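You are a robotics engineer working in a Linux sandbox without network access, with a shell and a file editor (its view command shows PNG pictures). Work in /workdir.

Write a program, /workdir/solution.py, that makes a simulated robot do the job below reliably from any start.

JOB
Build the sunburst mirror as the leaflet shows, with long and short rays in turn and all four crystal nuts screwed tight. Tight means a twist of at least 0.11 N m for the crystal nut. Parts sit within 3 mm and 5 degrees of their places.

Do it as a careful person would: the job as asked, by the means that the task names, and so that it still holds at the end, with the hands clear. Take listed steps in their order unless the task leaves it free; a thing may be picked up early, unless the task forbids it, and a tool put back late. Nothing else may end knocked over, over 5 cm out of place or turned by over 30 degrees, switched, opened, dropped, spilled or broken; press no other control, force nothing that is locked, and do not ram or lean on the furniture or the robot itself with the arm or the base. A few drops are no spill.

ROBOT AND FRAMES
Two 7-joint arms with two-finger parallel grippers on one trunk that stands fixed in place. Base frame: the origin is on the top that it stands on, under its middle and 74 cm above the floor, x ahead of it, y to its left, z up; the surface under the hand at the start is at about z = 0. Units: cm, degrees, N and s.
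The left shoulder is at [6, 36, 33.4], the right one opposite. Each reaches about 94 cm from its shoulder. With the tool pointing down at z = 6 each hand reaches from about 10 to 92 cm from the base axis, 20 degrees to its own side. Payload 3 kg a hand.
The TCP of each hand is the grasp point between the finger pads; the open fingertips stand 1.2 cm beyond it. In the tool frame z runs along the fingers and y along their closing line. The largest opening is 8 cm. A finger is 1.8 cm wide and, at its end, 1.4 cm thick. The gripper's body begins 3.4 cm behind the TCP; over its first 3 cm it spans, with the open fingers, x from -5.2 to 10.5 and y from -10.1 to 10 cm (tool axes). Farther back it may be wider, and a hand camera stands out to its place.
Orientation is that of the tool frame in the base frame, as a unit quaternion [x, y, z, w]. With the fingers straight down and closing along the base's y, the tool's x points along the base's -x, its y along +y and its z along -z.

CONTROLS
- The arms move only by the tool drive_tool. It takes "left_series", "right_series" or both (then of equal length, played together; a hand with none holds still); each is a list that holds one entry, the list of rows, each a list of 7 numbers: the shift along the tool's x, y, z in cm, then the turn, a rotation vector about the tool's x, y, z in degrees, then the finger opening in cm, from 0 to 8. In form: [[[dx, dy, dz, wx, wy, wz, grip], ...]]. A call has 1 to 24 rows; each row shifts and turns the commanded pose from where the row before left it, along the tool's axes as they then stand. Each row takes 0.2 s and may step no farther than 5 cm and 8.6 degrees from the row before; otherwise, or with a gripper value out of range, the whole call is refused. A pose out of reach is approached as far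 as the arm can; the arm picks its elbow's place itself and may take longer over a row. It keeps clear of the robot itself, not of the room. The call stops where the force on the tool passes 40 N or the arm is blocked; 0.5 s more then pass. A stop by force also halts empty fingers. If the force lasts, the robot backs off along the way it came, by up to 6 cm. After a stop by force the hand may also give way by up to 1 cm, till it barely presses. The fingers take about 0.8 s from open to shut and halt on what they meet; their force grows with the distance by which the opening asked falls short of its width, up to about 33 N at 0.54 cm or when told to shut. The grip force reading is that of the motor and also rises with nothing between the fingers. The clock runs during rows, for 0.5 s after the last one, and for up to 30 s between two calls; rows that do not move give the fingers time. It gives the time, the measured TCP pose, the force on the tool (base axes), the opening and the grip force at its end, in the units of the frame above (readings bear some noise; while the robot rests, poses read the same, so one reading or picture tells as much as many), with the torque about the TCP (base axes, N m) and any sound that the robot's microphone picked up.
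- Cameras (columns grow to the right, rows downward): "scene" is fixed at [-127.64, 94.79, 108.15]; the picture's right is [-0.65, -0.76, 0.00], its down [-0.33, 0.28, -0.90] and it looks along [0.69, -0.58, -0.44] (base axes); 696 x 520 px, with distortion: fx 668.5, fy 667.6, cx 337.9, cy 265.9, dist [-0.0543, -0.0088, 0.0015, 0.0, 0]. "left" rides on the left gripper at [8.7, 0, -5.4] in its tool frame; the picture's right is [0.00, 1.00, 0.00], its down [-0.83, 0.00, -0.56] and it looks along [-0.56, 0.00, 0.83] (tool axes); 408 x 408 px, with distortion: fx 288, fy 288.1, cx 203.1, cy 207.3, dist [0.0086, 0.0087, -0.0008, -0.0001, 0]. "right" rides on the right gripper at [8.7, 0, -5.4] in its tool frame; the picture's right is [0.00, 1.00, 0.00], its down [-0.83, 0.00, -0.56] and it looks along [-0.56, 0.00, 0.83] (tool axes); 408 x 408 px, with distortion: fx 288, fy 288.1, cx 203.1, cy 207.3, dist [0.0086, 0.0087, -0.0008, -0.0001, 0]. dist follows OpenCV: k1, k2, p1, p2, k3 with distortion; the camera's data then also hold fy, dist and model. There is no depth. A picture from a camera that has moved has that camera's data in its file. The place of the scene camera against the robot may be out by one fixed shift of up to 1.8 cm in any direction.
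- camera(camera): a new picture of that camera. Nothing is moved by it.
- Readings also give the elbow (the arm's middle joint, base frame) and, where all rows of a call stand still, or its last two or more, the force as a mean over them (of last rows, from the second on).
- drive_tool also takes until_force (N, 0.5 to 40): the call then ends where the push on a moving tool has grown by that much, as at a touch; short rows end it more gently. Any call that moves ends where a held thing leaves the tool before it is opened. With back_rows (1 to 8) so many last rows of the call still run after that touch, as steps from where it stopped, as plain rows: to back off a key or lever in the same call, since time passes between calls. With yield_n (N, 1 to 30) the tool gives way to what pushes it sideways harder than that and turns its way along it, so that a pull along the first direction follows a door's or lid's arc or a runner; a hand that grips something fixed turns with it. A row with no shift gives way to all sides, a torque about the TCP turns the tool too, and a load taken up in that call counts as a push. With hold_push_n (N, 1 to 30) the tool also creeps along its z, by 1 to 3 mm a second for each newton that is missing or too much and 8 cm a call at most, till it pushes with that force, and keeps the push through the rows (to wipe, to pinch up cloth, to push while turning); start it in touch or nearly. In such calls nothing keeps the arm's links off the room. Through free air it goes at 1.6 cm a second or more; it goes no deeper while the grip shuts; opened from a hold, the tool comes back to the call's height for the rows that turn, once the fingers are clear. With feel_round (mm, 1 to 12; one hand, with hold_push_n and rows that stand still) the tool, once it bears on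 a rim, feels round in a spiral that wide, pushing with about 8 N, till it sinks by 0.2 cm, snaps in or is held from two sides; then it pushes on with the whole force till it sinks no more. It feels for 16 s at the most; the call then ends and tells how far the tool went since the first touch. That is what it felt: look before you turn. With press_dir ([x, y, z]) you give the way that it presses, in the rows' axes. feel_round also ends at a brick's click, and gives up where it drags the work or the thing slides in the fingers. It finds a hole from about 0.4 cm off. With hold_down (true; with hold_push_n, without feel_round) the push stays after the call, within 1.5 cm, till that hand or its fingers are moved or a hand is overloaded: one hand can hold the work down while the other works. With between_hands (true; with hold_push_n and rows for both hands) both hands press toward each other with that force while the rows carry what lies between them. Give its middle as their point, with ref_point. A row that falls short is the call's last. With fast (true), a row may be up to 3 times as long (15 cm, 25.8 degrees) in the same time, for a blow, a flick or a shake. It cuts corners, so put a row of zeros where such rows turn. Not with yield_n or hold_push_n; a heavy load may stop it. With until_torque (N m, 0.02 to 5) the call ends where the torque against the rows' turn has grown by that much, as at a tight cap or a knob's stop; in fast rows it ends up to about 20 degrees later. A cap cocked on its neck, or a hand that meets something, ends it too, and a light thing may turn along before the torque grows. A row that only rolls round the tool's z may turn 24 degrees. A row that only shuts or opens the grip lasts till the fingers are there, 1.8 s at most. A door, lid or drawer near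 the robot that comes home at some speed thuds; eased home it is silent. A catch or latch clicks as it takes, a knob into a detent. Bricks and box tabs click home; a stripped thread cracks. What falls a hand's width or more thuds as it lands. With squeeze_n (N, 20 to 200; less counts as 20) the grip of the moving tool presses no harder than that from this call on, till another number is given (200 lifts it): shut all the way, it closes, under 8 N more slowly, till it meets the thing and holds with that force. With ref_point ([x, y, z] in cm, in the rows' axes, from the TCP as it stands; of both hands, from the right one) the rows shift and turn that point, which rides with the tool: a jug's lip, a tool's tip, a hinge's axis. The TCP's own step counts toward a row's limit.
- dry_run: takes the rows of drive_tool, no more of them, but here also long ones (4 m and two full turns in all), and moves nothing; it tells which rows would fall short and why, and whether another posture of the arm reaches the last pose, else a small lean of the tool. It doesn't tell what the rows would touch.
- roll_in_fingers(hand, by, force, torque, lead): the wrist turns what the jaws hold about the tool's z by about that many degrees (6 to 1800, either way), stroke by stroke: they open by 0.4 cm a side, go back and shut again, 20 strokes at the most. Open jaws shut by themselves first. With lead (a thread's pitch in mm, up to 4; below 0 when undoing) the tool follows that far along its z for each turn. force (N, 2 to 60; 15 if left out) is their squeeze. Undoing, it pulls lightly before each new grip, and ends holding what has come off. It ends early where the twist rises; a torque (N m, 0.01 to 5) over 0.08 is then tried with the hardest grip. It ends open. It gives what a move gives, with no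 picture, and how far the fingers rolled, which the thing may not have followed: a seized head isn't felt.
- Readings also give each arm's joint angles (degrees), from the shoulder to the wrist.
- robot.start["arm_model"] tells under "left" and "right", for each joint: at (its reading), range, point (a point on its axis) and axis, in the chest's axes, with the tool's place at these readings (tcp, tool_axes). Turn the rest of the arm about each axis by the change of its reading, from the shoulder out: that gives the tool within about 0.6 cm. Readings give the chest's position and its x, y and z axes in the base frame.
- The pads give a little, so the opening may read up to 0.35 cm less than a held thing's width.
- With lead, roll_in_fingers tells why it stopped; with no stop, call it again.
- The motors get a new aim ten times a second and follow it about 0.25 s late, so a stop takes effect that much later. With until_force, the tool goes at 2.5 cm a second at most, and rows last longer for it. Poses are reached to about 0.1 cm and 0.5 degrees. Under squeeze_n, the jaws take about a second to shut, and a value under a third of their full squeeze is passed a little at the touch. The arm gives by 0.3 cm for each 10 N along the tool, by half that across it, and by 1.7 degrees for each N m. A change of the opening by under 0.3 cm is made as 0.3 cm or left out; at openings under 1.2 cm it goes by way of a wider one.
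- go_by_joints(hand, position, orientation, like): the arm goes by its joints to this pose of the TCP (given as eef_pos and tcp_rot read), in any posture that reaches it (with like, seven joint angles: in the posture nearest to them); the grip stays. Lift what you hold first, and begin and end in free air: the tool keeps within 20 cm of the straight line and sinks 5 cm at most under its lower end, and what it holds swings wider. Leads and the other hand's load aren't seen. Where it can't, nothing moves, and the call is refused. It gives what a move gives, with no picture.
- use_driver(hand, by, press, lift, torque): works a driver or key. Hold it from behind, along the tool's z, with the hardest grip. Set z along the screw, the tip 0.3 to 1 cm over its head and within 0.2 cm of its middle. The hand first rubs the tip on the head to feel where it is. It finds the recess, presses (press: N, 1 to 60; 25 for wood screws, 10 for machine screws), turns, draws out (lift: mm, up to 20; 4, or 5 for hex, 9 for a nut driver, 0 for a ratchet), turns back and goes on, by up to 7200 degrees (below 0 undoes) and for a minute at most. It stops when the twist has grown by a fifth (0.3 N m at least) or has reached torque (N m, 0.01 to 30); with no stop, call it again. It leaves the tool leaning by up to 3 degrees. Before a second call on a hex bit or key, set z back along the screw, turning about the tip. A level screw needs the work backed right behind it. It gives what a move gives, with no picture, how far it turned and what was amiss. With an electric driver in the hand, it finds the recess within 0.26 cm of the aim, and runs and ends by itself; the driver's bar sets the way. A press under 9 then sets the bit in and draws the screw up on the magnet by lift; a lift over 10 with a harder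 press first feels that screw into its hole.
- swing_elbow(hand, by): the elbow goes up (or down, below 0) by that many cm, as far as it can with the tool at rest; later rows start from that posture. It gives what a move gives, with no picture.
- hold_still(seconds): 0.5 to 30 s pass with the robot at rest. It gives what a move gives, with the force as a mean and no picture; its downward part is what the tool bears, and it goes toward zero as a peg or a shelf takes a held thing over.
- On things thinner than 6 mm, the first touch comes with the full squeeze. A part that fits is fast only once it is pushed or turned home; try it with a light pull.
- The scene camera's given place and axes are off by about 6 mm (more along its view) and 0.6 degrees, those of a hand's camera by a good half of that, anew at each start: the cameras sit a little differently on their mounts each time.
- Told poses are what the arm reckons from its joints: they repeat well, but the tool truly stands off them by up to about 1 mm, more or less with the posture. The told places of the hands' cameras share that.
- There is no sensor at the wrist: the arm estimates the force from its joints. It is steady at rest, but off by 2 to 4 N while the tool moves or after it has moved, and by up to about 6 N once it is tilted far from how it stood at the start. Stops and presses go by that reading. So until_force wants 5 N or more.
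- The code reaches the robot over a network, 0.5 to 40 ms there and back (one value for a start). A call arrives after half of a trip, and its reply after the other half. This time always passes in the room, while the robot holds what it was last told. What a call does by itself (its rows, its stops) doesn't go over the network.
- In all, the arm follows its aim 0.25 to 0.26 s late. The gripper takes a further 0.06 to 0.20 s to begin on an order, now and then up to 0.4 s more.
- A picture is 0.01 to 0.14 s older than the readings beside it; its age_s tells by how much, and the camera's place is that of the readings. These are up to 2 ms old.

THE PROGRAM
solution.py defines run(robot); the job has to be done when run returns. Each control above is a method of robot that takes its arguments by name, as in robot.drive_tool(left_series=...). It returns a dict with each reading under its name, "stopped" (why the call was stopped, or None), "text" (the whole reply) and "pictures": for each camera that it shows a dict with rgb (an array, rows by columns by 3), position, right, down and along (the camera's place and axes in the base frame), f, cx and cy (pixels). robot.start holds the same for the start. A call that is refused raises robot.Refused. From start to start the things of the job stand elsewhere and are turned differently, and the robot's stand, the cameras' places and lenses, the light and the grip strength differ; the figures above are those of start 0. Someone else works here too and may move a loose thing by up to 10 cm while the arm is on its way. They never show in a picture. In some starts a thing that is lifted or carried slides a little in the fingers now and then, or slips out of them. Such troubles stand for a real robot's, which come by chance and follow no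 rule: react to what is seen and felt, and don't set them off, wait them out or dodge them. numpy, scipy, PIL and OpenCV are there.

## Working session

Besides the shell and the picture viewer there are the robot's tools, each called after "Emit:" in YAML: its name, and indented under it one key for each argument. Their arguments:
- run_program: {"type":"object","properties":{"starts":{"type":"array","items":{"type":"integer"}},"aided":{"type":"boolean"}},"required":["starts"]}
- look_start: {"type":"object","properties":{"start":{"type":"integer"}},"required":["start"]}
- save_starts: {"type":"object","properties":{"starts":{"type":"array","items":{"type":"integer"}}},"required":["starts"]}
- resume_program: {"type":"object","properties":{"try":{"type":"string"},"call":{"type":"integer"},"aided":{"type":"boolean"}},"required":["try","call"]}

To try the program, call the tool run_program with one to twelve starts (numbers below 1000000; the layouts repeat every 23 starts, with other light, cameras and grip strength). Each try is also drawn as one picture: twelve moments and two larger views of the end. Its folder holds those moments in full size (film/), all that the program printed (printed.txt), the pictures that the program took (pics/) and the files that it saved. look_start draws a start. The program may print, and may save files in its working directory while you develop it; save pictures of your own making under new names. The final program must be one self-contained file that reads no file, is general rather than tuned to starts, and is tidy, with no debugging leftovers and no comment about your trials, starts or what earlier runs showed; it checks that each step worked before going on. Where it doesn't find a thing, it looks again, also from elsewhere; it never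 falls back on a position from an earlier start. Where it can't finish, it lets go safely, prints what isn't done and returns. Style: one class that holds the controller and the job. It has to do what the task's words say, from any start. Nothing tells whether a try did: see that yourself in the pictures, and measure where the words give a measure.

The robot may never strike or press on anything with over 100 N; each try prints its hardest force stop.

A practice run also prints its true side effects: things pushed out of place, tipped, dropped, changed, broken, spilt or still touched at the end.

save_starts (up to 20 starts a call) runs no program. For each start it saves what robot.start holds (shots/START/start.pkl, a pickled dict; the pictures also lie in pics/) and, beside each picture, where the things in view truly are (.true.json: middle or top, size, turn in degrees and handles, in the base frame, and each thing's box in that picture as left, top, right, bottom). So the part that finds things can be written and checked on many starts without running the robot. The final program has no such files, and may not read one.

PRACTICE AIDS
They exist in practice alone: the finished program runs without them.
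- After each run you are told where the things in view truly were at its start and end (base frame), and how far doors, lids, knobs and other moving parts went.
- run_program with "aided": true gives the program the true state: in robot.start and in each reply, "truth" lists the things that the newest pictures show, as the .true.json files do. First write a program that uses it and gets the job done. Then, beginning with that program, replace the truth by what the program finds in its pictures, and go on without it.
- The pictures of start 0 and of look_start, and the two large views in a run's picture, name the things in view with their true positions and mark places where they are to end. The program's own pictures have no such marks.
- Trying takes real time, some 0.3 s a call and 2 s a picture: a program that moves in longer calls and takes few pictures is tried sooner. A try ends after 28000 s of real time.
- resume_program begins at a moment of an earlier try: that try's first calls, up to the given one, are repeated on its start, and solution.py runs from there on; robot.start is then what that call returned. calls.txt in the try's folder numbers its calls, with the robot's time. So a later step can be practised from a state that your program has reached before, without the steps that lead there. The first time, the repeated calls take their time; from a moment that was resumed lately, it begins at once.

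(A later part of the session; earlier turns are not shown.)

```bash
cd /workdir && cat src/c_vision.py
```

```text
# -------------------------------------------------------------------- vision

def make_view(picture, hand, opening):
    """A picture with its camera's data, its colour features and a mask of what the fingers leave clear."""
    left, _, right = np.linalg.svd(np.array([picture["right"], picture["down"], picture["along"]], float).T)
    told = pose(*picture["position"])
    told[:3, :3] = left @ right
    rgb = np.asarray(picture["rgb"], np.float32)
    red, green, blue = np.log(cv2.GaussianBlur(rgb, (0, 0), 1.0) + 4).transpose(2, 0, 1)
    sharp = cv2.GaussianBlur(rgb, (0, 0), 0.7)
    grey = sharp.mean(2, keepdims=True)
    view = SimpleNamespace(told=told, camera=told, hand=hand, opening=opening, size=rgb.shape[:2],
                           focal=np.array([picture["f"], picture.get("fy", picture["f"])]),
                           centre=np.array([picture["cx"], picture["cy"]]),
                           distortion=picture.get("dist", (0, 0, 0, 0, 0)),
                           image=grey + 2 * (sharp - grey),
                           tones=np.dstack([blue - red, green - (red + blue) / 2, green]))
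    set_mount(view, np.eye(4))
    return view


def set_mount(view, error):
    view.camera = view.told @ error
    view.clear = ~covered(view, [carry(view.hand, corners) for corners in finger_solids(view.opening)], 4)


def finger_solids(opening):
    half = opening / 2
    tip = box((-1.0, 1.0), (half - 0.1, half + 1.45), (-1.25, 1.0))
    shank = np.vstack([box((-1.0, 1.0), (half + 0.6, half + 1.7), [0.6]),
                       box((-1.3, 1.3), (half + 0.6, half + 3.3), [3.6])])
    return [corners * [1, side, 1] for corners in (tip, shank) for side in (1, -1)]


def project(view, points):
    seen = (np.asarray(points) - view.camera[:3, 3]) @ view.camera[:3, :3]
    depth = np.maximum(seen[..., 2], 1e-3)
    x, y = np.clip(seen[..., 0] / depth, -3, 3), np.clip(seen[..., 1] / depth, -3, 3)
    k1, k2, p1, p2, k3 = view.distortion
    square = np.minimum(x * x + y * y, 1.5)
    gain = 1 + square * (k1 + square * (k2 + square * k3))
    return np.stack([x * gain + 2 * p1 * x * y + p2 * (square + 2 * x * x),
                     y * gain + p1 * (square + 2 * y * y) + 2 * p2 * x * y], -1) * view.focal + view.centre


def in_frame(view, pixels, margin):
    return ((pixels > margin) & (pixels < np.array(view.size)[::-1] - margin)).all(-1)


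def sample(image, pixels, outside=0.0):
    """Interpolated values of an image at an array of pixel positions."""
    flat = np.float32(pixels).reshape(-1, 2)
    padded = np.vstack([flat, np.zeros((1000 - len(flat) % 1000, 2), np.float32)]).reshape(-1, 1000, 2)
    values = cv2.remap(np.float32(image), padded, None, cv2.INTER_LINEAR, borderValue=(outside,) * 4)
    return values.reshape(-1, *image.shape[2:])[:len(flat)].reshape(np.shape(pixels)[:-1] + image.shape[2:])


def disk(radius):
    return cv2.getStructuringElement(cv2.MORPH_ELLIPSE, (2 * round(radius) + 1,) * 2)


def covered(view, bodies, margin=0):
    """Mask of the pixels on which convex bodies lie."""
    mask = np.zeros(view.size, np.uint8)
    for corners in bodies:
        cv2.fillConvexPoly(mask, cv2.convexHull(np.int32(project(view, corners).round())), 1)
    return cv2.dilate(mask, disk(margin)) > 0


def placed_solids(parts):
    return [carry(part.pose, corners) for part in parts for corners in solids(part.kind)]


def table_tone(views):
    """The commonest colour in pictures that look down on the table."""
    tones = np.vstack([view.tones[::3, ::3][view.clear[::3, ::3]] for view in views])
    tones = tones[tones[:, 0] > np.percentile(tones[:, 0], 95) - 0.1]
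    return np.median(tones, 0)


def ramp(values, zero, one):
    return np.clip((values - zero) / (one - zero), 0, 1)


def classify(view, tone):
    """Give a view maps, from 0 to 1, of the colours that matter, as they differ from the table's.

    Silver and crystal may mirror the table, so "filled" also takes in what is hemmed by sharp edges.
    """
    blueness, greenness, light = (view.tones - np.float32(tone)).transpose(2, 0, 1)
    blue = ramp(blueness, 0.1, 0.22)
    solid = np.maximum.reduce([ramp(blueness, -0.075, -0.135), blue, ramp(abs(greenness), 0.05, 0.1)])
    if (solid < 0.2).mean() > 0.05:
        light = light - np.median(light[solid < 0.2])
    pink = ramp(greenness, -0.17, -0.27)
    warm = ramp(blueness, -0.3, -0.45) * (1 - pink)
    plain = (1 - warm) * (1 - pink) * (1 - blue)
    slope = np.linalg.norm(np.hypot(*np.gradient(cv2.GaussianBlur(view.image, (0, 0), 0.7), axis=(0, 1))), axis=2)
    grain = np.percentile(slope, 35)
    outlined = cv2.morphologyEx(ramp(slope, 3 * grain + 2, 4 * grain + 5), cv2.MORPH_CLOSE,
                                disk(0.7 * view.focal[0] / view.camera[2, 3]))
    filled = np.maximum(solid, cv2.erode(outlined, disk(2)))
    view.maps = dict(table=1 - solid, solid=solid, bare=1 - filled, filled=filled, blue=blue, pink=pink, warm=warm,
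                     grey=solid * plain, dark=solid * plain * ramp(light, -0.1, -0.35),
                     pale=plain * ramp(light, -0.5, -0.25))


def colour_at(view, colour, points, hidden=None):
    """Values of a colour map at points in space; NaN where they can't be seen."""
    visible = view.clear if hidden is None else view.clear & ~hidden
    return sample(np.where(visible, view.maps[colour], np.nan), project(view, points), np.nan)


def share(values, axis=-1):
    """Mean of the values that were seen; 0 where fewer than half were."""
    seen = np.isfinite(values)
    return np.where(seen.mean(axis) >= 0.5, np.nansum(values, axis) / np.maximum(seen.sum(axis), 1), 0)


def ground_grid(view, z, cell, reach=36.0):
    """Points of a level grid around the spot that the camera looks at."""
    eye, along = view.camera[:3, 3], view.camera[:3, 2]
    middle = eye + along * (z - eye[2]) / along[2]
    steps = np.arange(-1, 1, cell / min(reach, 1.1 * eye[2] + 4)) * min(reach, 1.1 * eye[2] + 4)
    return np.stack(np.broadcast_arrays(middle[0] + steps[:, None], middle[1] + steps[None], z), -1)


def ring_kernel(inner, outer, cell):
    """Equal weights for the cells of a ring, and each cell's bearing from its middle."""
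    steps = np.arange(-int(outer / cell) - 1, int(outer / cell) + 2) * cell
    radius = np.hypot(steps[:, None], steps[None])
    kernel = np.float32((radius >= inner) & (radius <= outer))
    return kernel / kernel.sum(), np.arctan2(steps[None], steps[:, None])


def weighted(values, kernel):
    return cv2.filter2D(np.float32(values), -1, np.float32(kernel), borderType=cv2.BORDER_CONSTANT)


def ring_share(values, inner, outer, cell):
    """For each cell of a grid, the mean over a ring around it, where half of the ring was seen."""
    kernel = ring_kernel(inner, outer, cell)[0]
    seen = weighted(np.isfinite(values), kernel)
    return np.where(seen > 0.5, weighted(np.nan_to_num(values), kernel) / np.maximum(seen, 0.5), 0)


def peaks(score, least, apart):
    """Indices of the local maxima of a grid, best first."""
    score, found = score.copy(), []
    while score.max() > least and len(found) < 30:
        row, column = np.unravel_index(score.argmax(), score.shape)
        found.append((row, column))
        score[max(0, row - apart):row + apart + 1, max(0, column - apart):column + apart + 1] = -np.inf
    return found


# Round parts are told by the colours of rings around their middle: (colour,
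# inner radius, outer radius, least share). Each list begins with the height.
RING_PATTERNS = {
    "disc": (0.5, ("dark", 7.8, 9.8, 0.45), ("table", 10.8, 12.0, 0.35), ("solid", 0, 9.8, 0.75),
             ("warm", 2.5, 6.2, 0.25)),
    "mirror": (0.7, ("warm", 4.0, 5.1, 0.7), ("table", 5.9, 6.8, 0.55), ("solid", 0, 3.3, 0.55)),
    "bezel": (0.8, ("warm", 5.0, 6.9, 0.3), ("solid", 5.0, 6.9, 0.8), ("table", 0, 3.7, 0.7),
              ("table", 7.9, 8.8, 0.5)),
    "nut": (2.1, ("filled", 0, 0.85, 0.7), ("grey", 0, 0.85, 0.2), ("table", 1.45, 2.0, 0.55),
            ("bare", 1.7, 2.5, 0.45)),
}


def find_round(view, kind, hidden=None):
    """Rough poses of round parts of one kind."""
    z, *pattern = RING_PATTERNS[kind]
    cell = 0.125 if kind == "nut" else 0.2
    grid = ground_grid(view, z, cell)
    score, good = 0, True
    for colour, inner, outer, least in pattern:
        part = ring_share(colour_at(view, colour, grid, hidden), inner, outer, cell)
        score, good = score + part, good & (part > least)
    return [pose(*grid[index][:2]) for index in peaks(score * good, 0.1, int(pattern[0][2] * 2 / cell))]


def find_rays(view, kind):
    """Rough poses of rays: a gem of the right colour, with a bar of the right length leading from it."""
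    cell, gem = 0.125, GEM_AT[kind]
    grid = ground_grid(view, 0.7, cell)
    colour = colour_at(view, GEM_COLOUR[kind], grid)
    score = ring_share(colour, 0.35, 0.8, cell) - ring_share(colour, 1.2, 1.7, cell)
    along = np.linspace(RAY_START + 0.3, gem - 1.2, 24)
    bar = box(along, (-0.15, 0.15), [0.7]) - [gem, 0, 0]
    flanks = np.vstack([box(along, (-1.5, 1.5), [0.6]), box([RAY_START - 1.0], np.linspace(-0.5, 0.5, 12), [0.6])])
    flanks -= [gem, 0, 0]
    yaws = np.arange(0, 360, 1.5)
    turns = Rotation.from_euler("z", yaws[:, None], degrees=True).as_matrix().transpose(0, 2, 1)
    found = []
    for index in peaks(score, 0.2, 10):
        middle = grid[index] * [1, 1, 0]
        filled, solid, warm = (share(colour_at(view, colour, middle + bar @ turns)) for colour in ("filled", "solid", "warm"))
        beside, fringe = (share(colour_at(view, colour, middle + flanks @ turns)) for colour in ("solid", "filled"))
        gold = warm if kind == "long ray" else -warm
        fit = filled + 0.25 * solid + 0.5 * gold - 0.25 * (beside + fringe)
        best = ndimage.uniform_filter1d(fit, 7, mode="wrap").argmax()
        if filled[best] > 0.7 and gold[best] > -0.4 and beside[best] < 0.45:
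            found.append(pose(*middle[:2], 0, yaws[best]) @ pose(x=-gem))
    return found


def edge_profiles(view, edges, place, steps, hidden):
    """Strength of the picture's edges across a model's edges: (usable, pixels, normals, strengths)."""
    points = carry(place, edges[:, :3])
    pixels = project(view, points)
    tangents = project(view, points + 0.01 * edges[:, 3:] @ place[:3, :3].T) - pixels
    normals = tangents[:, ::-1] * [1, -1] / np.maximum(np.linalg.norm(tangents, axis=1, keepdims=True), 1e-9)
    visible = view.clear if hidden is None else view.clear & ~hidden
    usable = (sample(visible, pixels) > 0.99) & in_frame(view, pixels, 6)
    line = pixels[:, None] + normals[:, None] * steps[:, None]
    change = sample(view.image, line + 0.7 * normals[:, None]) - sample(view.image, line - 0.7 * normals[:, None])
    return usable, pixels, normals, np.linalg.norm(change, axis=-1)


def eye_in(view, place):
    return np.linalg.solve(place, view.camera[:, 3])[:3]


def pixels_per_cm(view, place):
    return view.focal[0] / np.linalg.norm(eye_in(view, place))


def edge_score(view, kind, place, hidden=None):
    """How well the edges of a part show at a pose."""
    usable, _, _, strength = edge_profiles(view, edges_of(kind, eye_in(view, place)), place,
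                                           np.array([-1.0, 0.0, 1.0]), hidden)
    return np.minimum(strength.max(1), 12 if kind.endswith("nut") else 30)[usable].sum() / (usable.sum() + 5)


def best_match(view, kind, places, hidden=None):
    return max(places, key=lambda place: edge_score(view, kind, place, hidden))


def match_edges(view, edges, place, reach, hidden):
    """Pair a model's edge points with edges in a picture: (count in view, points, pixels, normals)."""
    steps = np.arange(-reach - 0.5, reach + 0.75, 0.5)
    usable, pixels, normals, strength = edge_profiles(view, edges, place, steps, hidden)
    before, here, after = strength[:, :-2], strength[:, 1:-1], strength[:, 2:]
    merit = np.where((here >= before) & (here > after) & (here > 5),
                     np.sqrt(here) * (1 - 0.5 * (steps[1:-1] / (reach + 0.5)) ** 2), 0)
    index = np.arange(len(edges)), merit.argmax(1)
    shift = steps[index[1] + 1] + 0.25 * (before - after)[index] / np.minimum((before - 2 * here + after)[index], -1e-6)
    found = usable & (merit[index] > 0)
    return usable.sum(), edges[found, :3], (pixels + normals * shift[:, None])[found], normals[found]


def fit_edges(views, kind, start, spread, reaches=(6, 4, 2.5, 2), hiding=(), riders=(), mount=None):
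    """Fit a part's edges to pictures.

    spread says how far the pose may be off along and about the part's own axes. hiding lists bodies that
    may stand in front of it. riders are things that sit on the part, as (kind, seats, hiding). If the camera's
    mount error is given, that is fitted as well. The result holds the pose, the mount error, the count of
    edge points in view and the share of them that were found.
    """
    spread = np.r_[spread, 0.4, 0.4, 0.8, 0.5, 0.5, 0.5] if mount is not None else np.array(spread, float)
    change = np.zeros(6) if mount is None else np.r_[np.zeros(6), offset(np.eye(4), mount)]
    layers = [(view, name, seats, covered(view, bodies, 2)) for view in views
              for name, seats, bodies in [(kind, [np.eye(4)], hiding), *riders] if seats]

    def settle(values):
        if mount is not None:
            for view in views:
                view.camera = view.told @ nudge(values[6:])
        return start @ nudge(values)

    def misses(values):
        place = settle(values)
        return np.concatenate([((project(view, carry(place, points)) - targets) * normals).sum(1)
                               for view, _, points, targets, normals in matches])

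    for reach in reaches:
        place, matches = settle(change), []
        for view, name, seats, hidden in layers:
            edges = np.vstack([moved(edges_of(name, eye_in(view, place @ seat)), seat) for seat in seats])
            matches.append((view, *match_edges(view, edges, place, reach, hidden)))
        for _ in range(4):
            miss = misses(change)
            slopes = np.stack([(misses(change + step) - miss) * 1e3 for step in np.eye(len(change)) * 1e-3], 1)
            scale = max(0.5, reach / 4)
            weight = 1 / (1 + (miss / scale) ** 2) / (3 * scale) ** 2
            change -= np.linalg.solve(slopes.T @ (slopes * weight[:, None]) + np.diag(spread ** -2.0),
                                      slopes.T @ (miss * weight) + change * spread ** -2.0)
    count = sum(match[1] for match in matches)
    return SimpleNamespace(pose=settle(change), count=count, quality=(abs(misses(change)) < 1.2).sum() / max(count, 10),
                           mount=None if mount is None else nudge(change[6:]))


def first_good(fits):
    """The first of a series of fits that is beyond doubt; failing that, the best. Ties go to the earlier one."""
    best = next(fits)
    while best.quality < 0.85 and (fit := next(fits, None)):
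        if fit.quality > best.quality + 0.05:
            best = fit
    return best


TURN_PERIOD = {"disc": 30, "bezel": 90, "nut": 45}


def orient_bezel(view, place):
    """The turn of the bezel at which its holes show, with plain metal instead of crystals on both sides."""
    roughness = np.minimum(np.hypot(*np.gradient(view.image, axis=(0, 1))).sum(2), 25)
    roughness[~view.clear] = np.nan
    rim, plain = ring(BEZEL_HOLE, BEZEL_FLOOR, 12), box((-0.35, 0, 0.35), (-0.85, -0.65, 0.65, 0.85), [BEZEL_FLOOR])
    turns, scores = [place @ pose(yaw=angle) for angle in np.arange(0, 90, 1.5)], []
    for turned in turns:
        holes = np.array([carry(turned @ stud_at(angle), np.vstack([rim, plain])) for angle in STUD_ANGLES])
        values = sample(roughness, project(view, holes), np.nan)
        scores.append(np.sum(share(values[:, :len(rim)]) - 1.5 * share(values[:, len(rim):])))
    return turns[np.argmax(scores)]


def fit_rough(view, kind, place, hiding=(), height_spread=0.01):
    """Sharpen the rough pose of a part that lies on the table."""
    hidden, scale, reaches = covered(view, hiding, 2), pixels_per_cm(view, place), (3, 2, 2)
    if kind == "nut":
        shifts = box(np.linspace(-0.9, 0.9, 10), np.linspace(-0.9, 0.9, 10), [0])
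        place = best_match(view, kind, [place @ pose(*shift) for shift in shifts], hidden)
        reaches = (max(1.2, 0.15 * scale), 1.5, 1.5)
    elif kind in GEM_AT:
        place = fit_edges([view], kind, place, (0.05, 1, 0.01, 0.01, 0.01, 8), (6, 3), hiding).pose
        place = best_match(view, kind, [place @ pose(x=shift) for shift in np.arange(-0.72, 0.73, 0.08)], hidden)
    if kind not in GEM_AT:
        first = reaches[:2] if kind == "nut" else (0.35 * scale + 1, 3)
        place = fit_edges([view], kind, place, (1, 1, height_spread, 0.01, 0.01, 0.01), first, hiding).pose
    if kind == "bezel":
        place = orient_bezel(view, place)
    elif kind in TURN_PERIOD:
        turns = [place @ pose(yaw=angle) for angle in np.linspace(0, TURN_PERIOD[kind], 15, endpoint=False)]
        place = best_match(view, kind, turns, hidden)
    return fit_edges([view], kind, place, (1, 1, height_spread, 0.01, 0.01, 8), reaches, hiding)


def calibrate(views, place, mount):
    """Fit the camera's mount error and the disc's pose to pictures of the bare disc, taking in one at a time."""
    for count in range(1, len(views) + 1):
        fit = fit_edges(views[:count], "disc", levelled(place), (1, 1, 0.01, 0.01, 0.01, 8), (10, 7, 5, 3, 2, 2),
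                        mount=mount)
        place, mount = fit.pose, fit.mount
    return fit


def presence(view, part, others=()):
    """How well a part's shape stands out from the table: 1 at best; None where the view can't tell."""
    bodies = placed_solids([part])
    scale = pixels_per_cm(view, part.pose)
    inside = covered(view, bodies)
    around = covered(view, bodies, round(0.8 * scale) + 1) & ~covered(view, bodies, round(0.2 * scale) + 1)
    if part.kind == "bezel":
        hole = covered(view, [carry(part.pose, ring(BEZEL_INNER - 0.2, 0.3))])
        inside &= ~hole
        around |= hole & covered(view, [carry(part.pose, ring(WALL_INNER - 0.2, WALL_TOP))])
    visible = view.clear & ~covered(view, placed_solids(others), 2)
    framed = min(in_frame(view, project(view, points), 2).mean() for points in (np.vstack(bodies), footprint(part)))
    if framed < 0.8 or (inside & visible).sum() < 0.7 * inside.sum() or (around & visible).sum() < 20:
        return None
    return view.maps["filled"][inside & visible].mean() - view.maps["solid"][around & visible].mean()


def find_parts(views, kind, others=()):
    """Parts of one kind that lie on the table and agree with all the views."""
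    sightings = []
    hiding = placed_solids(others)
    for view in views:
        rough = find_rays(view, kind) if kind in GEM_AT else find_round(view, kind, covered(view, hiding, 1))
        for place in rough:
            if (presence(view, new_part(kind, place), others) or 0) > 0.4:
                fit = fit_rough(view, kind, place, hiding)
                part = new_part(kind, levelled(fit.pose))
                part.quality, part.score = fit.quality, presence(view, part, others) or 0
                sightings.append(part)
    found = []
    for part in sorted(sightings, key=lambda part: -part.quality - part.score):
        if part.quality > 0.5 and all(distance(part.pose, other.pose) > 1.4 for other in found):
            scores = [score for score in (presence(view, part, others) for view in views) if score is not None]
            part.score = np.mean(scores) if scores else 0
            if part.score > 0.6:
                found.append(part)
    return found


# A stray part is spotted by a round landmark on it: (its middle, its radius).
LANDMARKS = {"mirror": ((0, 0, FLANGE_TOP), FLANGE_RADIUS), "bezel": ((0, 0, WALL_TOP), WALL_OUTER),
             "nut": ((0, 0, NUT_MIDDLE), NUT_FLAT), "lying nut": ((0, 0, NUT_FLAT), NUT_FLAT),
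             **{kind: ((gem, 0, 0.7), 0.75) for kind, gem in GEM_AT.items()}}


def roundness(view, grid, radius, cell, hidden):
    """For each cell of a grid, how well the picture's edges follow a circle around it."""
    pixels = project(view, grid)
    down, across = np.gradient(sample(view.image, pixels), axis=(0, 1))
    edges = ((down + 1j * across) ** 2).sum(2) * (sample(view.clear & ~hidden, pixels) > 0.99) * in_frame(view, pixels, 3)
    edges /= abs(edges) + 8
    kernel, bearing = ring_kernel(radius - 0.15, radius + 0.15, cell)
    return weighted(edges.real, kernel * np.cos(2 * bearing)) + weighted(edges.imag, kernel * np.sin(2 * bearing))


def find_landmarks(views, kind, middle, others):
    """Points in space around a spot at which the views agree on a landmark that belongs to no known part."""
    (*_, lowest), radius = LANDMARKS["lying nut" if kind == "nut" else kind]
    cell, heights = 0.125, lowest + np.arange(0, 4.5, 0.35)
    steps = np.arange(-20, 20, cell)
    grid = carry(levelled(middle), box(steps, steps, [0])).reshape(len(steps), len(steps), 3)
    known = [placed_solids([part])[-1] for part in others if part.kind.endswith(kind)]
    scores = np.zeros((len(heights), *grid.shape[:2]))
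    for view in views:
        hidden = covered(view, known, 3)
        for score, z in zip(scores, heights):
            if kind in GEM_AT:
                colour = colour_at(view, GEM_COLOUR[kind], grid + [0, 0, z], hidden)
                score += ring_share(colour, 0, radius, cell) - ring_share(colour, 1.2, 1.7, cell) - 0.003 * z
            else:
                pale = ring_share(colour_at(view, "pale", grid + [0, 0, z]), 0, 0.8, cell) if kind == "nut" else 1
                score += pale * roundness(view, grid + [0, 0, z], radius, cell, hidden) - 0.003 * z
    return [grid[index] + [0, 0, heights[scores[:, index[0], index[1]].argmax()]]
            for index in peaks(scores.max(0), 0.07 * len(views), 12)]


def fit_stray(views, kind, start):
    """Fit a part that may be tilted and lie on others. A ray may also be on its side; a nut's crystal must be pale."""
    tipped = (2, 5) if kind in GEM_AT else (2, 2) if kind.endswith("nut") else (6, 6)
    reaches = [max(1.5, length * pixels_per_cm(views[0], start)) for length in (0.5, 0.3, 0.15, 0.08)]
    fit = max((fit_edges(views, shape, start, (0.5, 0.5, 0.3, *tipped, 8), reaches)
               for shape in [kind] + ["ray on its side"] * (kind in GEM_AT)), key=lambda fit: fit.quality)
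    if kind.endswith("nut"):
        crystal = carry(fit.pose, prism(((0.35, 0), (0.75, 0)), 10) + LANDMARKS[kind][0])
        pale = np.array([colour_at(view, "pale", crystal) for view in views])
        fit.quality *= ramp(np.nansum(pale) / max(np.isfinite(pale).sum(), 1), 0.3, 0.8)
    return fit


def stray_at(views, kind, point):
    """The part of a kind that fits best around a landmark."""
    options = []
    for name in [kind] + ["lying nut"] * (kind == "nut"):
        yaws = range(0, TURN_PERIOD.get(name, 360), {"mirror": 360, "nut": 15, "lying nut": 10}.get(name, 2))
        starts = [pose(*point, yaw, pitch) @ pose(*np.negative(LANDMARKS[name][0]))
                  for yaw in yaws for pitch in (range(-12, 25, 6) if kind in GEM_AT else [0])]
        starts = [start for start in starts if start[2, 3] > -0.6]
        starts.sort(key=lambda place: -sum(edge_score(view, name, place) for view in views))
        options += [(fit_stray(views, name, start), name) for start in starts[:4]]
    fit, name = max(options, key=lambda option: option[0].count * (option[0].quality - 0.5))
    part = new_part(name, fit.pose, stray=True)
    part.quality = fit.quality
    return part


def roll_of(view, ray):
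    """0 if a ray's gem faces up. If not, the side of the ray to which it has to be rolled: 1 or -1."""
    along = np.linspace(-1.5, 1.5, 25) + GEM_AT[ray.kind]
    right, middle, left = (share(colour_at(view, GEM_COLOUR[ray.kind], carry(ray.pose, box(along, [y], [0.8]))))
                           for y in (-0.35, 0, 0.35))
    return 0 if min(right, middle, left) > 0.15 else 1 if right > left else -1


def orient_bare_disc(views, place):
    """Of the twelve turns that fit the disc's slots, the one that also fits its studs."""
    turns = [place @ pose(yaw=angle) for angle in range(0, 360, 30)]
    return max(turns, key=lambda turned: sum(stud_feet(view, turned) for view in views))


def stud_feet(view, place):
    """How little of the wedges' brass shows where the studs should stand."""
    feet = carry(place, ring(STUD_CIRCLE, WEDGE_TOP + 0.2, 4, phase=STUD_ANGLES[0]))
    return np.median(sample(view.tones[..., 0], project(view, feet)))


def orient_disc(view, place, fitted):
    """Sharpen a rough pose of the disc. Its rays give the turn; of equal turns, the least is taken."""
    rays = [part for part in fitted if part.kind in GEM_AT]
    if not rays:
        return orient_bare_disc([view], levelled(fit_rough(view, "disc", place).pose))
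    middle = [carry(place, prism(((WALL_OUTER + 0.5, 0), (WALL_OUTER + 0.5, STUD_TOP))))]
    place = fit_edges([view], "disc", place, (1, 1, 0.01, 0.01, 0.01, 0.01), (8, 5, 3), middle).pose
    scores = {}
    for angle in range(-180, 180):
        turned = place @ pose(yaw=angle)
        gems = [share(colour_at(view, GEM_COLOUR[ray.kind],
                                carry(turned @ ray.seat, ring(0.65, 0.8, 8, x=GEM_AT[ray.kind])))) for ray in rays]
        scores[angle] = np.mean(gems) - abs(angle) / 600 + (stud_feet(view, turned) if len(rays) == len(fitted) else 0)
    return levelled(place @ pose(yaw=max(scores, key=scores.get)))
```

```bash
cd /workdir && cat src/a_geometry.py src/b_kit.py src/d_map.py src/e_arm.py
```

```text
"""Build the sunburst mirror with one arm and its hand camera.

The arm nearest to the backing disc does the work. It calibrates its camera on
the disc, surveys the table, slides the disc to a spot where the whole sunburst
is within reach, and then follows the leaflet: long rays, short rays, mirror,
bezel, nuts. Every part is looked at before it is taken, in the hand, and after
it has been put in.

Lengths are in cm and angles in degrees. Poses are 4 x 4 matrices. The "hand
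frame" has its origin at the TCP, z up the fingers, y along their closing line
and x pointing away from the camera.
"""
import itertools
from types import SimpleNamespace

import cv2
import numpy as np
from scipy import ndimage
from scipy.spatial import KDTree
from scipy.spatial.transform import Rotation

# ------------------------------------------------------------------ geometry

HAND_TO_TOOL = np.diag([-1.0, 1.0, -1.0, 1.0])


def pose(x=0.0, y=0.0, z=0.0, yaw=0.0, pitch=0.0, roll=0.0):
    matrix = np.eye(4)
    matrix[:3, :3] = Rotation.from_euler("ZYX", [yaw, pitch, roll], degrees=True).as_matrix()
    matrix[:3, 3] = x, y, z
    return matrix


def nudge(step):
    """Pose from a shift and a rotation vector."""
    matrix = np.eye(4)
    matrix[:3, :3] = cv2.Rodrigues(np.radians(np.asarray(step[3:6], float)))[0]
    matrix[:3, 3] = step[:3]
    return matrix


def offset(start, end):
    """Shift and rotation vector that lead from one pose to another, in the first one's axes."""
    matrix = np.linalg.solve(start, end)
    return np.r_[matrix[:3, 3], Rotation.from_matrix(matrix[:3, :3]).as_rotvec(degrees=True)]


def raised(matrix, height):
    return pose(z=height) @ matrix


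def levelled(matrix, z=0.0):
    return pose(*matrix[:2, 3], z, yaw_of(matrix))


def carry(matrix, points):
    return np.asarray(points) @ matrix[:3, :3].T + matrix[:3, 3]


def yaw_of(matrix):
    return np.degrees(np.arctan2(matrix[1, 0], matrix[0, 0]))


def tilt_of(matrix):
    return np.degrees(np.arccos(np.clip(matrix[2, 2], -1, 1)))


def distance(one, other):
    """Horizontal distance between two poses."""
    return np.linalg.norm(one[:2, 3] - other[:2, 3])


def is_near(one, other, length, angle):
    step = offset(one, other)
    return np.linalg.norm(step[:3]) <= length and np.linalg.norm(step[3:]) <= angle


def wrap(angle, period=360.0):
    return (angle + period / 2) % period - period / 2


def ring(radius, z, count=24, x=0.0, y=0.0, phase=0.0):
    angles = np.radians(phase + np.arange(count) * 360 / count)
    return np.stack([x + radius * np.cos(angles), y + radius * np.sin(angles), np.full(count, z)], 1)


def box(xs, ys, zs):
    return np.array(list(itertools.product(xs, ys, zs)), float)


def prism(profile, count=24, x=0.0, y=0.0, phase=0.0):
    """Corners of a turned body, given as (radius, z) pairs."""
    return np.vstack([ring(radius, z, count, x, y, phase) for radius, z in profile])


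# ----------------------------------------------------- the parts of the kit

PLATE_RADIUS, PLATE_TOP = 10.2, 0.59
HUB_RADIUS, HUB_TOP = 4.05, 1.93
SLOT_HALF_WIDTH, WEDGE_RADIUS, WEDGE_TOP = 0.773, 6.6, 1.34
PIN_CIRCLE = 5.3
STUD_CIRCLE, STUD_RADIUS, STUD_TOP = 5.7, 0.25, 3.48
STUD_ANGLES = (15, 105, 195, 285)
RAY_START, RAY_END, RAY_HALF_WIDTH, RAY_TOP, RAY_HOLE = -1.09, 4.39, 0.7, 1.2, 0.335
GEM_AT = {"long ray": 9.9, "short ray": 6.9}
GEM_COLOUR = {"long ray": "pink", "short ray": "blue"}
FLANGE_RADIUS, FLANGE_TOP, RIM_INNER, RIM_OUTER, RIM_TOP = 5.37, 0.3, 4.07, 4.32, 1.62
BEZEL_INNER, BEZEL_FLOOR, BEZEL_HOLE, WALL_INNER, WALL_OUTER, WALL_TOP = 4.55, 0.4, 0.35, 6.8, 7.12, 1.58
HOLLOWS = {"mirror": (RIM_INNER, RIM_TOP - FLANGE_TOP), "bezel": (WALL_INNER, WALL_TOP - BEZEL_FLOOR)}
NUT_CONE = ((0.94, 0.0), (0.6, 1.2))
NUT_CRYSTAL = ((0.65, 1.2), (1.17, 1.68), (1.17, 2.5), (0.62, 3.1))
NUT_MIDDLE, NUT_FLAT = 2.1, 1.08
THREAD_PITCH, THREAD_LENGTH = 0.08, 0.45
KIT = {"long ray": 6, "short ray": 6, "mirror": 1, "bezel": 1, "nut": 4}
LEAFLET_WIDTH, LEAFLET_SLOPE, LEAFLET_TOP = 42.0, 1.9, 28.0


def new_part(kind, place, stray=False):
    """A stray part has fallen: it may lie tilted or on top of others. A nut on its side is a "lying nut"."""
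    return SimpleNamespace(kind=kind, pose=place, stray=stray, rolled=0)


def without(parts, *left_out):
    return [part for part in parts if not any(part is other for other in left_out)]


def stud_at(angle):
    return pose(yaw=angle) @ pose(x=STUD_CIRCLE)


def solids(kind):
    """Convex bodies, as corner lists, that together hold a part."""
    if kind in GEM_AT:
        gem = GEM_AT[kind]
        return [box((RAY_START, RAY_END), (-RAY_HALF_WIDTH, RAY_HALF_WIDTH), (0, RAY_TOP)),
                np.vstack([box([RAY_END], (-0.6, 0.6), (0, 0.6)), box([gem], (-0.3, 0.3), (0, 0.4))]),
                prism(((0.78, 0.4), (0.78, 0.8), (0.4, 1.1)), 8, x=gem)]
    if kind == "mirror":
        return [prism(((FLANGE_RADIUS, 0), (FLANGE_RADIUS, FLANGE_TOP), (RIM_OUTER, RIM_TOP)))]
    if kind == "bezel":
        return [prism(((WALL_OUTER + 0.1, 0), (WALL_OUTER + 0.1, WALL_TOP)), 36)]
    if kind == "nut":
        return [prism(NUT_CONE, 16), prism(NUT_CRYSTAL, 8)]
    if kind == "lying nut":
        return [carry(pose(-NUT_MIDDLE, 0, NUT_FLAT, pitch=90) @ pose(yaw=22.5), corners) for corners in solids("nut")]
    return [prism(((PLATE_RADIUS, 0), (PLATE_RADIUS, PLATE_TOP)), 36),
            prism(((WEDGE_RADIUS + 0.1, 0), (WEDGE_RADIUS + 0.1, HUB_TOP)))] + [
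        carry(stud_at(angle), prism(((STUD_RADIUS, 0), (STUD_RADIUS, STUD_TOP)), 8)) for angle in STUD_ANGLES]


# An edge is an array of rows (point, tangent). The functions below give the
# edges of a part that show well from the point "eye", all in the part's frame.

def line_edge(start, end, count):
    start, end = np.array(start, float), np.array(end, float)
    points = start + (np.arange(count)[:, None] + 0.5) / count * (end - start)
    return np.hstack([points, np.tile(end - start, (count, 1))])


def round_edge(radius, z, count, x=0.0, y=0.0):
    """A circle that runs anticlockwise; a negative radius makes it run clockwise."""
    points = ring(abs(radius), z, count, x, y)
    return np.hstack([points, np.cross([0, 0, np.sign(radius)], points - [x, y, z])])


def brink(edge, eye):
    """That share of a level edge whose side face, to its right, is turned away from the eye."""
    return edge[(np.cross(edge[:, 3:], [0, 0, 1]) * (eye - edge[:, :3])).sum(1) < 0]


def front(edge, eye):
    return edge[(np.cross(edge[:, 3:], [0, 0, 1]) * (eye - edge[:, :3])).sum(1) > 0]


def outline(corners, eye, spacing=0.25):
    """Silhouette of a convex body."""
    axes = np.linalg.svd((corners.mean(0) - eye)[None])[2]
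    seen = (corners - eye) @ axes.T
    hull = corners[cv2.convexHull(np.float32(seen[:, 1:] / seen[:, :1]), returnPoints=False)[:, 0]]
    return np.vstack([line_edge(start, end, max(1, round(np.linalg.norm(end - start) / spacing)))
                      for start, end in zip(hull, np.roll(hull, -1, 0))])


def moved(edge, place):
    return np.hstack([carry(place, edge[:, :3]), edge[:, 3:] @ place[:3, :3].T])


def disc_edges(eye):
    edges = [brink(round_edge(PLATE_RADIUS, PLATE_TOP, 120), eye), round_edge(HUB_RADIUS, HUB_TOP, 96)]
    wedge = np.vstack([line_edge([4.4, SLOT_HALF_WIDTH, WEDGE_TOP], [6.4, SLOT_HALF_WIDTH, WEDGE_TOP], 5),
                       line_edge([6.4, -SLOT_HALF_WIDTH, WEDGE_TOP], [4.4, -SLOT_HALF_WIDTH, WEDGE_TOP], 5)])
    back = line_edge([WEDGE_RADIUS, -0.75, WEDGE_TOP], [WEDGE_RADIUS, 0.75, WEDGE_TOP], 4)
    slot = np.vstack([wedge, moved(back, pose(yaw=15))])
    return np.vstack(edges + [brink(moved(slot, pose(yaw=angle)), eye) for angle in range(0, 360, 30)])


def stud_edges(eye):
    profile = (STUD_RADIUS, STUD_TOP - 0.9), (STUD_RADIUS, STUD_TOP - 0.14), (STUD_RADIUS - 0.09, STUD_TOP)
    edge = outline(prism(profile, 12), eye, 0.12)
    return edge[edge[:, 2] > STUD_TOP - 0.85]


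def ray_edges(kind, eye):
    half, top = RAY_HALF_WIDTH, RAY_TOP
    ends = [line_edge([RAY_START, half - 0.1, z], [RAY_START, 0.1 - half, z], 6) for z in (top, 0)]
    gem = round_edge(0.75, 0.7, 16, x=GEM_AT[kind])
    return np.vstack([line_edge([RAY_START, -half, top], [RAY_END, -half, top], 18),
                      line_edge([RAY_END, half, top], [RAY_START, half, top], 18),
                      ends[0], front(ends[1], eye), round_edge(-RAY_HOLE, top, 16),
                      gem[gem[:, 0] > GEM_AT[kind] - 0.4]])


def side_edges(eye):
    """A ray that lies on its side."""
    return outline(box((RAY_START, RAY_END), (-RAY_TOP / 2, RAY_TOP / 2), (0, 2 * RAY_HALF_WIDTH)), eye, 0.3)


def mirror_edges(eye):
    flange = round_edge(FLANGE_RADIUS, FLANGE_TOP, 72)
    hidden = np.linalg.norm((flange[:, :3] + (eye - flange[:, :3]) * (RIM_TOP - FLANGE_TOP)
                             / (eye[2] - FLANGE_TOP))[:, :2], axis=1) < RIM_OUTER + 0.15
    return np.vstack([flange[~hidden], front(round_edge(FLANGE_RADIUS, 0.0, 72), eye),
                      brink(round_edge(RIM_OUTER, RIM_TOP, 72), eye),
                      brink(round_edge(-RIM_INNER, RIM_TOP, 72), eye)])


def bezel_edges(eye):
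    floor = np.vstack([round_edge(-BEZEL_INNER, BEZEL_FLOOR, 90), front(round_edge(-BEZEL_INNER, 0.0, 90), eye)]
                      + [round_edge(-BEZEL_HOLE, BEZEL_FLOOR, 14, *stud_at(angle)[:2, 3]) for angle in STUD_ANGLES])
    rise = (WALL_TOP - floor[:, 2:3]) / (eye[2] - floor[:, 2:3])
    hidden = np.linalg.norm((floor[:, :3] + (eye - floor[:, :3]) * rise)[:, :2], axis=1) > WALL_INNER - 0.05
    return np.vstack([floor[~hidden], brink(round_edge(WALL_OUTER, WALL_TOP, 120), eye),
                      brink(round_edge(-WALL_INNER, WALL_TOP, 120), eye)])


def nut_edges(eye):
    cone, crystal = (outline(corners, eye, 0.2) for corners in solids("nut"))
    rise = (1.7 - cone[:, 2:3]) / (eye[2] - cone[:, 2:3])
    hidden = np.linalg.norm((cone[:, :3] + (eye - cone[:, :3]) * rise)[:, :2], axis=1) < 1.2
    return np.vstack([cone[~hidden], crystal[crystal[:, 2] > 1.6]])


def lying_nut_edges(eye):
    cone, crystal = (outline(corners, eye, 0.2) for corners in solids("lying nut"))
    sight = cone[:, :3] - eye
    aside = np.linalg.norm(np.cross(sight, [0, 0, NUT_FLAT] - eye), axis=1) / np.linalg.norm(sight, axis=1)
    return np.vstack([cone[aside > 1.2], crystal[crystal[:, 0] > -0.6]])


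def edges_of(kind, eye):
    if kind in GEM_AT:
        return ray_edges(kind, eye)
    return {"disc": disc_edges, "stud": stud_edges, "ray on its side": side_edges, "mirror": mirror_edges,
            "bezel": bezel_edges, "nut": nut_edges, "lying nut": lying_nut_edges}[kind](eye)


# ---------------------------------------------------------------- the height map

CELL, TALL = 0.25, 99.0
MAP_CORNER, MAP_SHAPE = np.array([-25.0, -130.0]), (460, 1040)


def map_points(z=0.0):
    rows, columns = np.indices(MAP_SHAPE)
    return np.stack([MAP_CORNER[0] + rows * CELL, MAP_CORNER[1] + columns * CELL, np.full(MAP_SHAPE, z)], -1)


def map_cells(points):
    cells = np.clip(np.round((np.asarray(points)[..., :2] - MAP_CORNER) / CELL), 0, np.array(MAP_SHAPE) - 1)
    return cells[..., 0].astype(int), cells[..., 1].astype(int)


def carve_heights(views, parts):
    """Upper bounds on the height of everything but the parts: space is free where the table shows through it.

    Glare hides the colours, so it passes for the table only far from anything unknown.
    """
    masks = []
    for view in views:
        known = covered(view, placed_solids(parts), 6)
        unknown = cv2.medianBlur(np.uint8((view.maps["filled"] > 0.5) & view.clear & ~known), 5)
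        glare = (view.image.min(2) > 235) & (cv2.distanceTransform(1 - unknown, cv2.DIST_L2, 5) < 45)
        free = cv2.medianBlur(np.uint8(((view.maps["table"] > 0.3) & ~glare | known) & view.clear), 5)
        _, labels, stats, _ = cv2.connectedComponentsWithStats(free)
        masks.append((free > 0) & (stats[labels, cv2.CC_STAT_AREA] > 2500))
    heights = np.full(MAP_SHAPE, TALL)
    for z in (0, 1, 2, 3, 4, 5, 6, 8, 10, 12, 14, 17, 20):
        unproven = heights == TALL
        points = map_points(z)[unproven]
        free = np.any([sample(mask, project(view, points)) > 0.9 for view, mask in zip(views, masks)], 0)
        heights[unproven] = np.where(free, z, TALL)
    heights = cv2.morphologyEx(heights, cv2.MORPH_OPEN, np.ones((3, 3), np.uint8))
    for leaflet in find_leaflets(heights):
        heights = lean_leaflet(heights, leaflet)
    return heights


def with_robot(heights, bases):
    """Draw in the robot's mast, which looks like the table, and the bases of its arms."""
    x, y, _ = map_points().transpose(2, 0, 1)
    for base in bases:
        away = np.hypot(x - base[0, 3], y - base[1, 3])
        heights = np.where((away < 11) & (x > base[0, 3] - 2), np.minimum(heights, 2), heights)
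        heights[away < 8.25] = 14
        heights[away < 6] = TALL
    heights[np.hypot(np.maximum(x, 0), y) < 5.5] = 10
    heights[np.hypot(np.maximum(x + 2, 0), y) < 3] = TALL
    return heights


def find_leaflets(heights):
    """Poses of the middles of the leaflets' feet: straight edges of their width with bare table before them."""
    taken, half = np.float32(heights > 0), LEAFLET_WIDTH / 2
    span = np.linspace(1 - half, half - 1, 21)
    behind, before = box((0.8, 2.0, 5.0), span, [0]), box((-0.8, -1.6), span, [0])
    beside = box((1.0, 2.0), (-half - 0.8, half + 0.8), [0])
    border = map_points()[cv2.morphologyEx(taken, cv2.MORPH_GRADIENT, np.ones((2, 2))) > 0]
    border = border[(border[:, 0] > 30) & (border[:, 0] < 65)]
    candidates = []
    for yaw in range(-30, 31, 2):
        inside, ahead, aside = (taken[map_cells(border[:, None] + carry(pose(yaw=yaw), points))].mean(1)
                                for points in (behind, before, beside))
        score = inside - ahead - 0.05 * aside
        candidates += [(score[index], yaw, border[index]) for index in np.flatnonzero(score > 0.88)]
    leaflets = []
    for _, yaw, middle in sorted(candidates, key=lambda candidate: -candidate[0]):
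        foot = pose(*middle, yaw)
        if all(distance(foot, other) > half for other in leaflets):
            edge = carry(np.linalg.inv(foot), border)
            edge = edge[(abs(edge[:, 0]) < 1.2) & (abs(edge[:, 1]) < half - 3)]
            slope, depth = np.polyfit(edge[:, 1], edge[:, 0], 1)
            leaflets.append(foot @ pose(x=depth - CELL / 2, yaw=-np.degrees(slope)))
    return leaflets


def lean_leaflet(heights, leaflet):
    """A leaflet leans back, which leaves room above its foot that no view from the front can prove."""
    depth, side, _ = carry(np.linalg.inv(leaflet), map_points()).transpose(2, 0, 1)
    sheet = (depth > -1) & (depth < 22) & (abs(side) < LEAFLET_WIDTH / 2 + 2) & (heights > 0)
    return np.where(sheet, np.clip(depth * LEAFLET_SLOPE + 0.8, 0, LEAFLET_TOP), heights)


def heights_of(parts, hollow=False):
    """A map of some parts. Mirror and bezel are solid in it, unless their hollows are asked for."""
    heights = np.zeros(MAP_SHAPE)
    for part in parts:
        for corners in placed_solids([part]):
            cells = np.int32(np.stack(map_cells(corners)[::-1], 1))
            left, top, width, height = cv2.boundingRect(cells)
            tops = cv2.fillConvexPoly(np.zeros((height, width)), cv2.convexHull(cells - cells.min(0)), corners[:, 2].max())
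            if hollow and part.kind in HOLLOWS:
                radius, depth = HOLLOWS[part.kind]
                cv2.circle(tops, (width // 2, height // 2), int(radius / CELL) - 1, tops.max() - depth, -1)
            window = heights[top:top + height, left:left + width]
            np.maximum(window, tops, out=window)
    return heights


def grown(heights, margin):
    return cv2.dilate(heights, disk(margin / CELL))


def room_around(taken):
    """For each cell of the map, the distance to the nearest one that is taken."""
    return cv2.distanceTransform(np.uint8(~taken), cv2.DIST_L2, 5) * CELL


# ------------------------------------------------------------------- the arm

WRIST_STRETCH = 17.0    # how much farther than its last joint the hand turns when the elbow helps
WRIST = prism(((9, 17), (9, 28)), 12)


def arm_model(start, side):
    model, chest = start["arm_model"][side], pose(*start["chest position"])
    chest[:3, :3] = np.array(start["chest axes"]).T
    axes = np.array(model["axis"]) @ chest[:3, :3].T
    axes /= np.linalg.norm(axes, axis=1, keepdims=True)
    tool = pose(*model["tcp"])
    tool[:3, :3] = np.array(model["tool_axes"]).T
    points = carry(chest, model["point"])
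    return SimpleNamespace(at=np.array(model["at"]), limits=np.array(model["range"]), points=points, axes=axes,
                           hand=chest @ tool @ HAND_TO_TOOL, base=pose(*points[0, :2]), sense=np.sign(axes[0, 2]))


def forward(arm, joints):
    """The hand's pose and the joints' points and axes."""
    turn, shift, points, axes = np.eye(3), np.zeros(3), [], []
    for point, axis, angle in zip(arm.points, arm.axes, np.radians(joints - arm.at)):
        points.append(turn @ point + shift)
        axes.append(turn @ axis)
        turn = turn @ cv2.Rodrigues(axis * angle)[0]
        shift = points[-1] - turn @ point
    hand = np.eye(4)
    hand[:3, :3], hand[:3, 3] = turn @ arm.hand[:3, :3], turn @ arm.hand[:3, 3] + shift
    return hand, np.array(points), np.array(axes)


def polar(arm, hand):
    """A hand's pose as (radius, bearing, z, yaw against the bearing, pitch, roll) about the arm's base."""
    x, y, z = hand[:3, 3] - arm.base[:3, 3]
    yaw, pitch, roll = Rotation.from_matrix(hand[:3, :3]).as_euler("ZYX", degrees=True)
    bearing, middle = np.degrees(np.arctan2(y, x)), -arm.sense * arm.limits[6].mean()
    return np.array([np.hypot(x, y), bearing, z, middle + wrap(yaw - bearing - middle), pitch, roll])


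def from_polar(arm, radius, bearing, z, yaw=0.0, pitch=0.0, roll=0.0):
    return arm.base @ pose(yaw=bearing) @ pose(radius, 0, z, yaw, pitch, roll)


def solve_joints(arm, hand):
    """Joint angles with the elbow upright that bring the hand to a pose, or None."""
    radius, bearing, _, yaw, _, _ = polar(arm, hand)
    joints = np.array([arm.sense * bearing, radius - 20, 0, np.clip(200 - 1.5 * radius, 60, 165), 0, 35,
                       -arm.sense * yaw])
    for _ in range(25):
        reached, points, axes = forward(arm, joints)
        miss = np.r_[hand[:3, 3] - reached[:3, 3], 20 * cv2.Rodrigues(hand[:3, :3] @ reached[:3, :3].T)[0][:, 0]]
        if np.linalg.norm(miss) < 0.02:
            slack = np.array([-3, -3, 0, -4, -3, -3, WRIST_STRETCH + 1])
            return joints if (abs(joints - arm.limits.mean(1)) <= np.ptp(arm.limits, axis=1) / 2 + slack).all() else None
        slopes = np.vstack([np.cross(axes, reached[:3, 3] - points).T, 20 * axes.T]) * [1, 1, 0, 1, 1, 1, 1]
        step = np.degrees(slopes.T @ np.linalg.solve(slopes @ slopes.T + 0.5 * np.eye(6), miss))
        joints = joints + step * min(1, 25 / abs(step).max())
    return None


def hand_points(opening):
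    """Points on the outside of the hand."""
    fingers = box((-0.9, 0, 0.9), opening / 2 + np.array([0, 0.7, 1.4]), [-1.2])
    shanks = box((-1.0, 1.0), [opening / 2 + 2.6], [2.5])
    return np.vstack([fingers, fingers * [1, -1, 1], shanks, shanks * [1, -1, 1],
                      box((-3.0, 0, 3.0), np.linspace(-10, 10, 11), (3.5, 9.5)),
                      box((-10.5, -8.5, -6.5), (-2.2, 0, 2.2), (3.5, 8.5)), box([5.2], (-2.2, 0, 2.2), (3.9, 8.5)),
                      ring(5.5, 13, 8)])


def wrist_points(arm, hand):
    """Points in space around the wrist, which stands off from the hand toward the arm's base."""
    outward = (hand[:3, 3] - arm.base[:3, 3]) * [1, 1, 0]
    return carry(hand, WRIST) - 3 * outward / np.linalg.norm(outward)


def underside(kind):
    """Points on the bottom of a part."""
    if kind in GEM_AT:
        return box(np.linspace(RAY_START, GEM_AT[kind] + 0.8, 12), (-0.7, 0.7), [0])
    radius = max(abs(corners[:, 0]).max() for corners in solids(kind))
    return np.vstack([ring(radius, 0, 8 + 4 * round(radius)), ring(radius / 2, 0, 12)])


def footprint(part):
    return carry(part.pose, underside(part.kind))


def runs_into(points, part, margin):
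    """Whether some of the points come within a margin of a part that lies on the table."""
    low = points[points[:, 2] < max(corners[:, 2].max() for corners in solids(part.kind)) + 0.3]
    return len(low) > 0 and KDTree(footprint(part)[:, :2]).query(low[:, :2])[0].min() < margin


def straight(start, end, step=1.0):
    """Poses along a straight move, without its start."""
    change = offset(start, end)
    count = int(max(np.linalg.norm(change[:3]) / step, np.linalg.norm(change[3:]) / (4 * step))) + 1
    return [start @ nudge(change * (index + 1) / count) for index in range(count)]


def through(*stops, step=1.0):
    """Poses along straight moves through stops, without the first."""
    return [place for start, end in zip(stops, stops[1:]) for place in straight(start, end, step)]


def swing(arm, stops):
    """Poses along a move round the arm's base through polar stops, without its start."""
    path = []
    for start, end in zip(stops, stops[1:]):
        size = abs(end - start) * [1, max(start[0], end[0]) / 57, 1, 0.3, 0.3, 0.3]
        if size.max() > 1e-6:
            path += [from_polar(arm, *stop) for stop in np.linspace(start, end, int(np.linalg.norm(size)) + 2)[1:]]
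    return path
```

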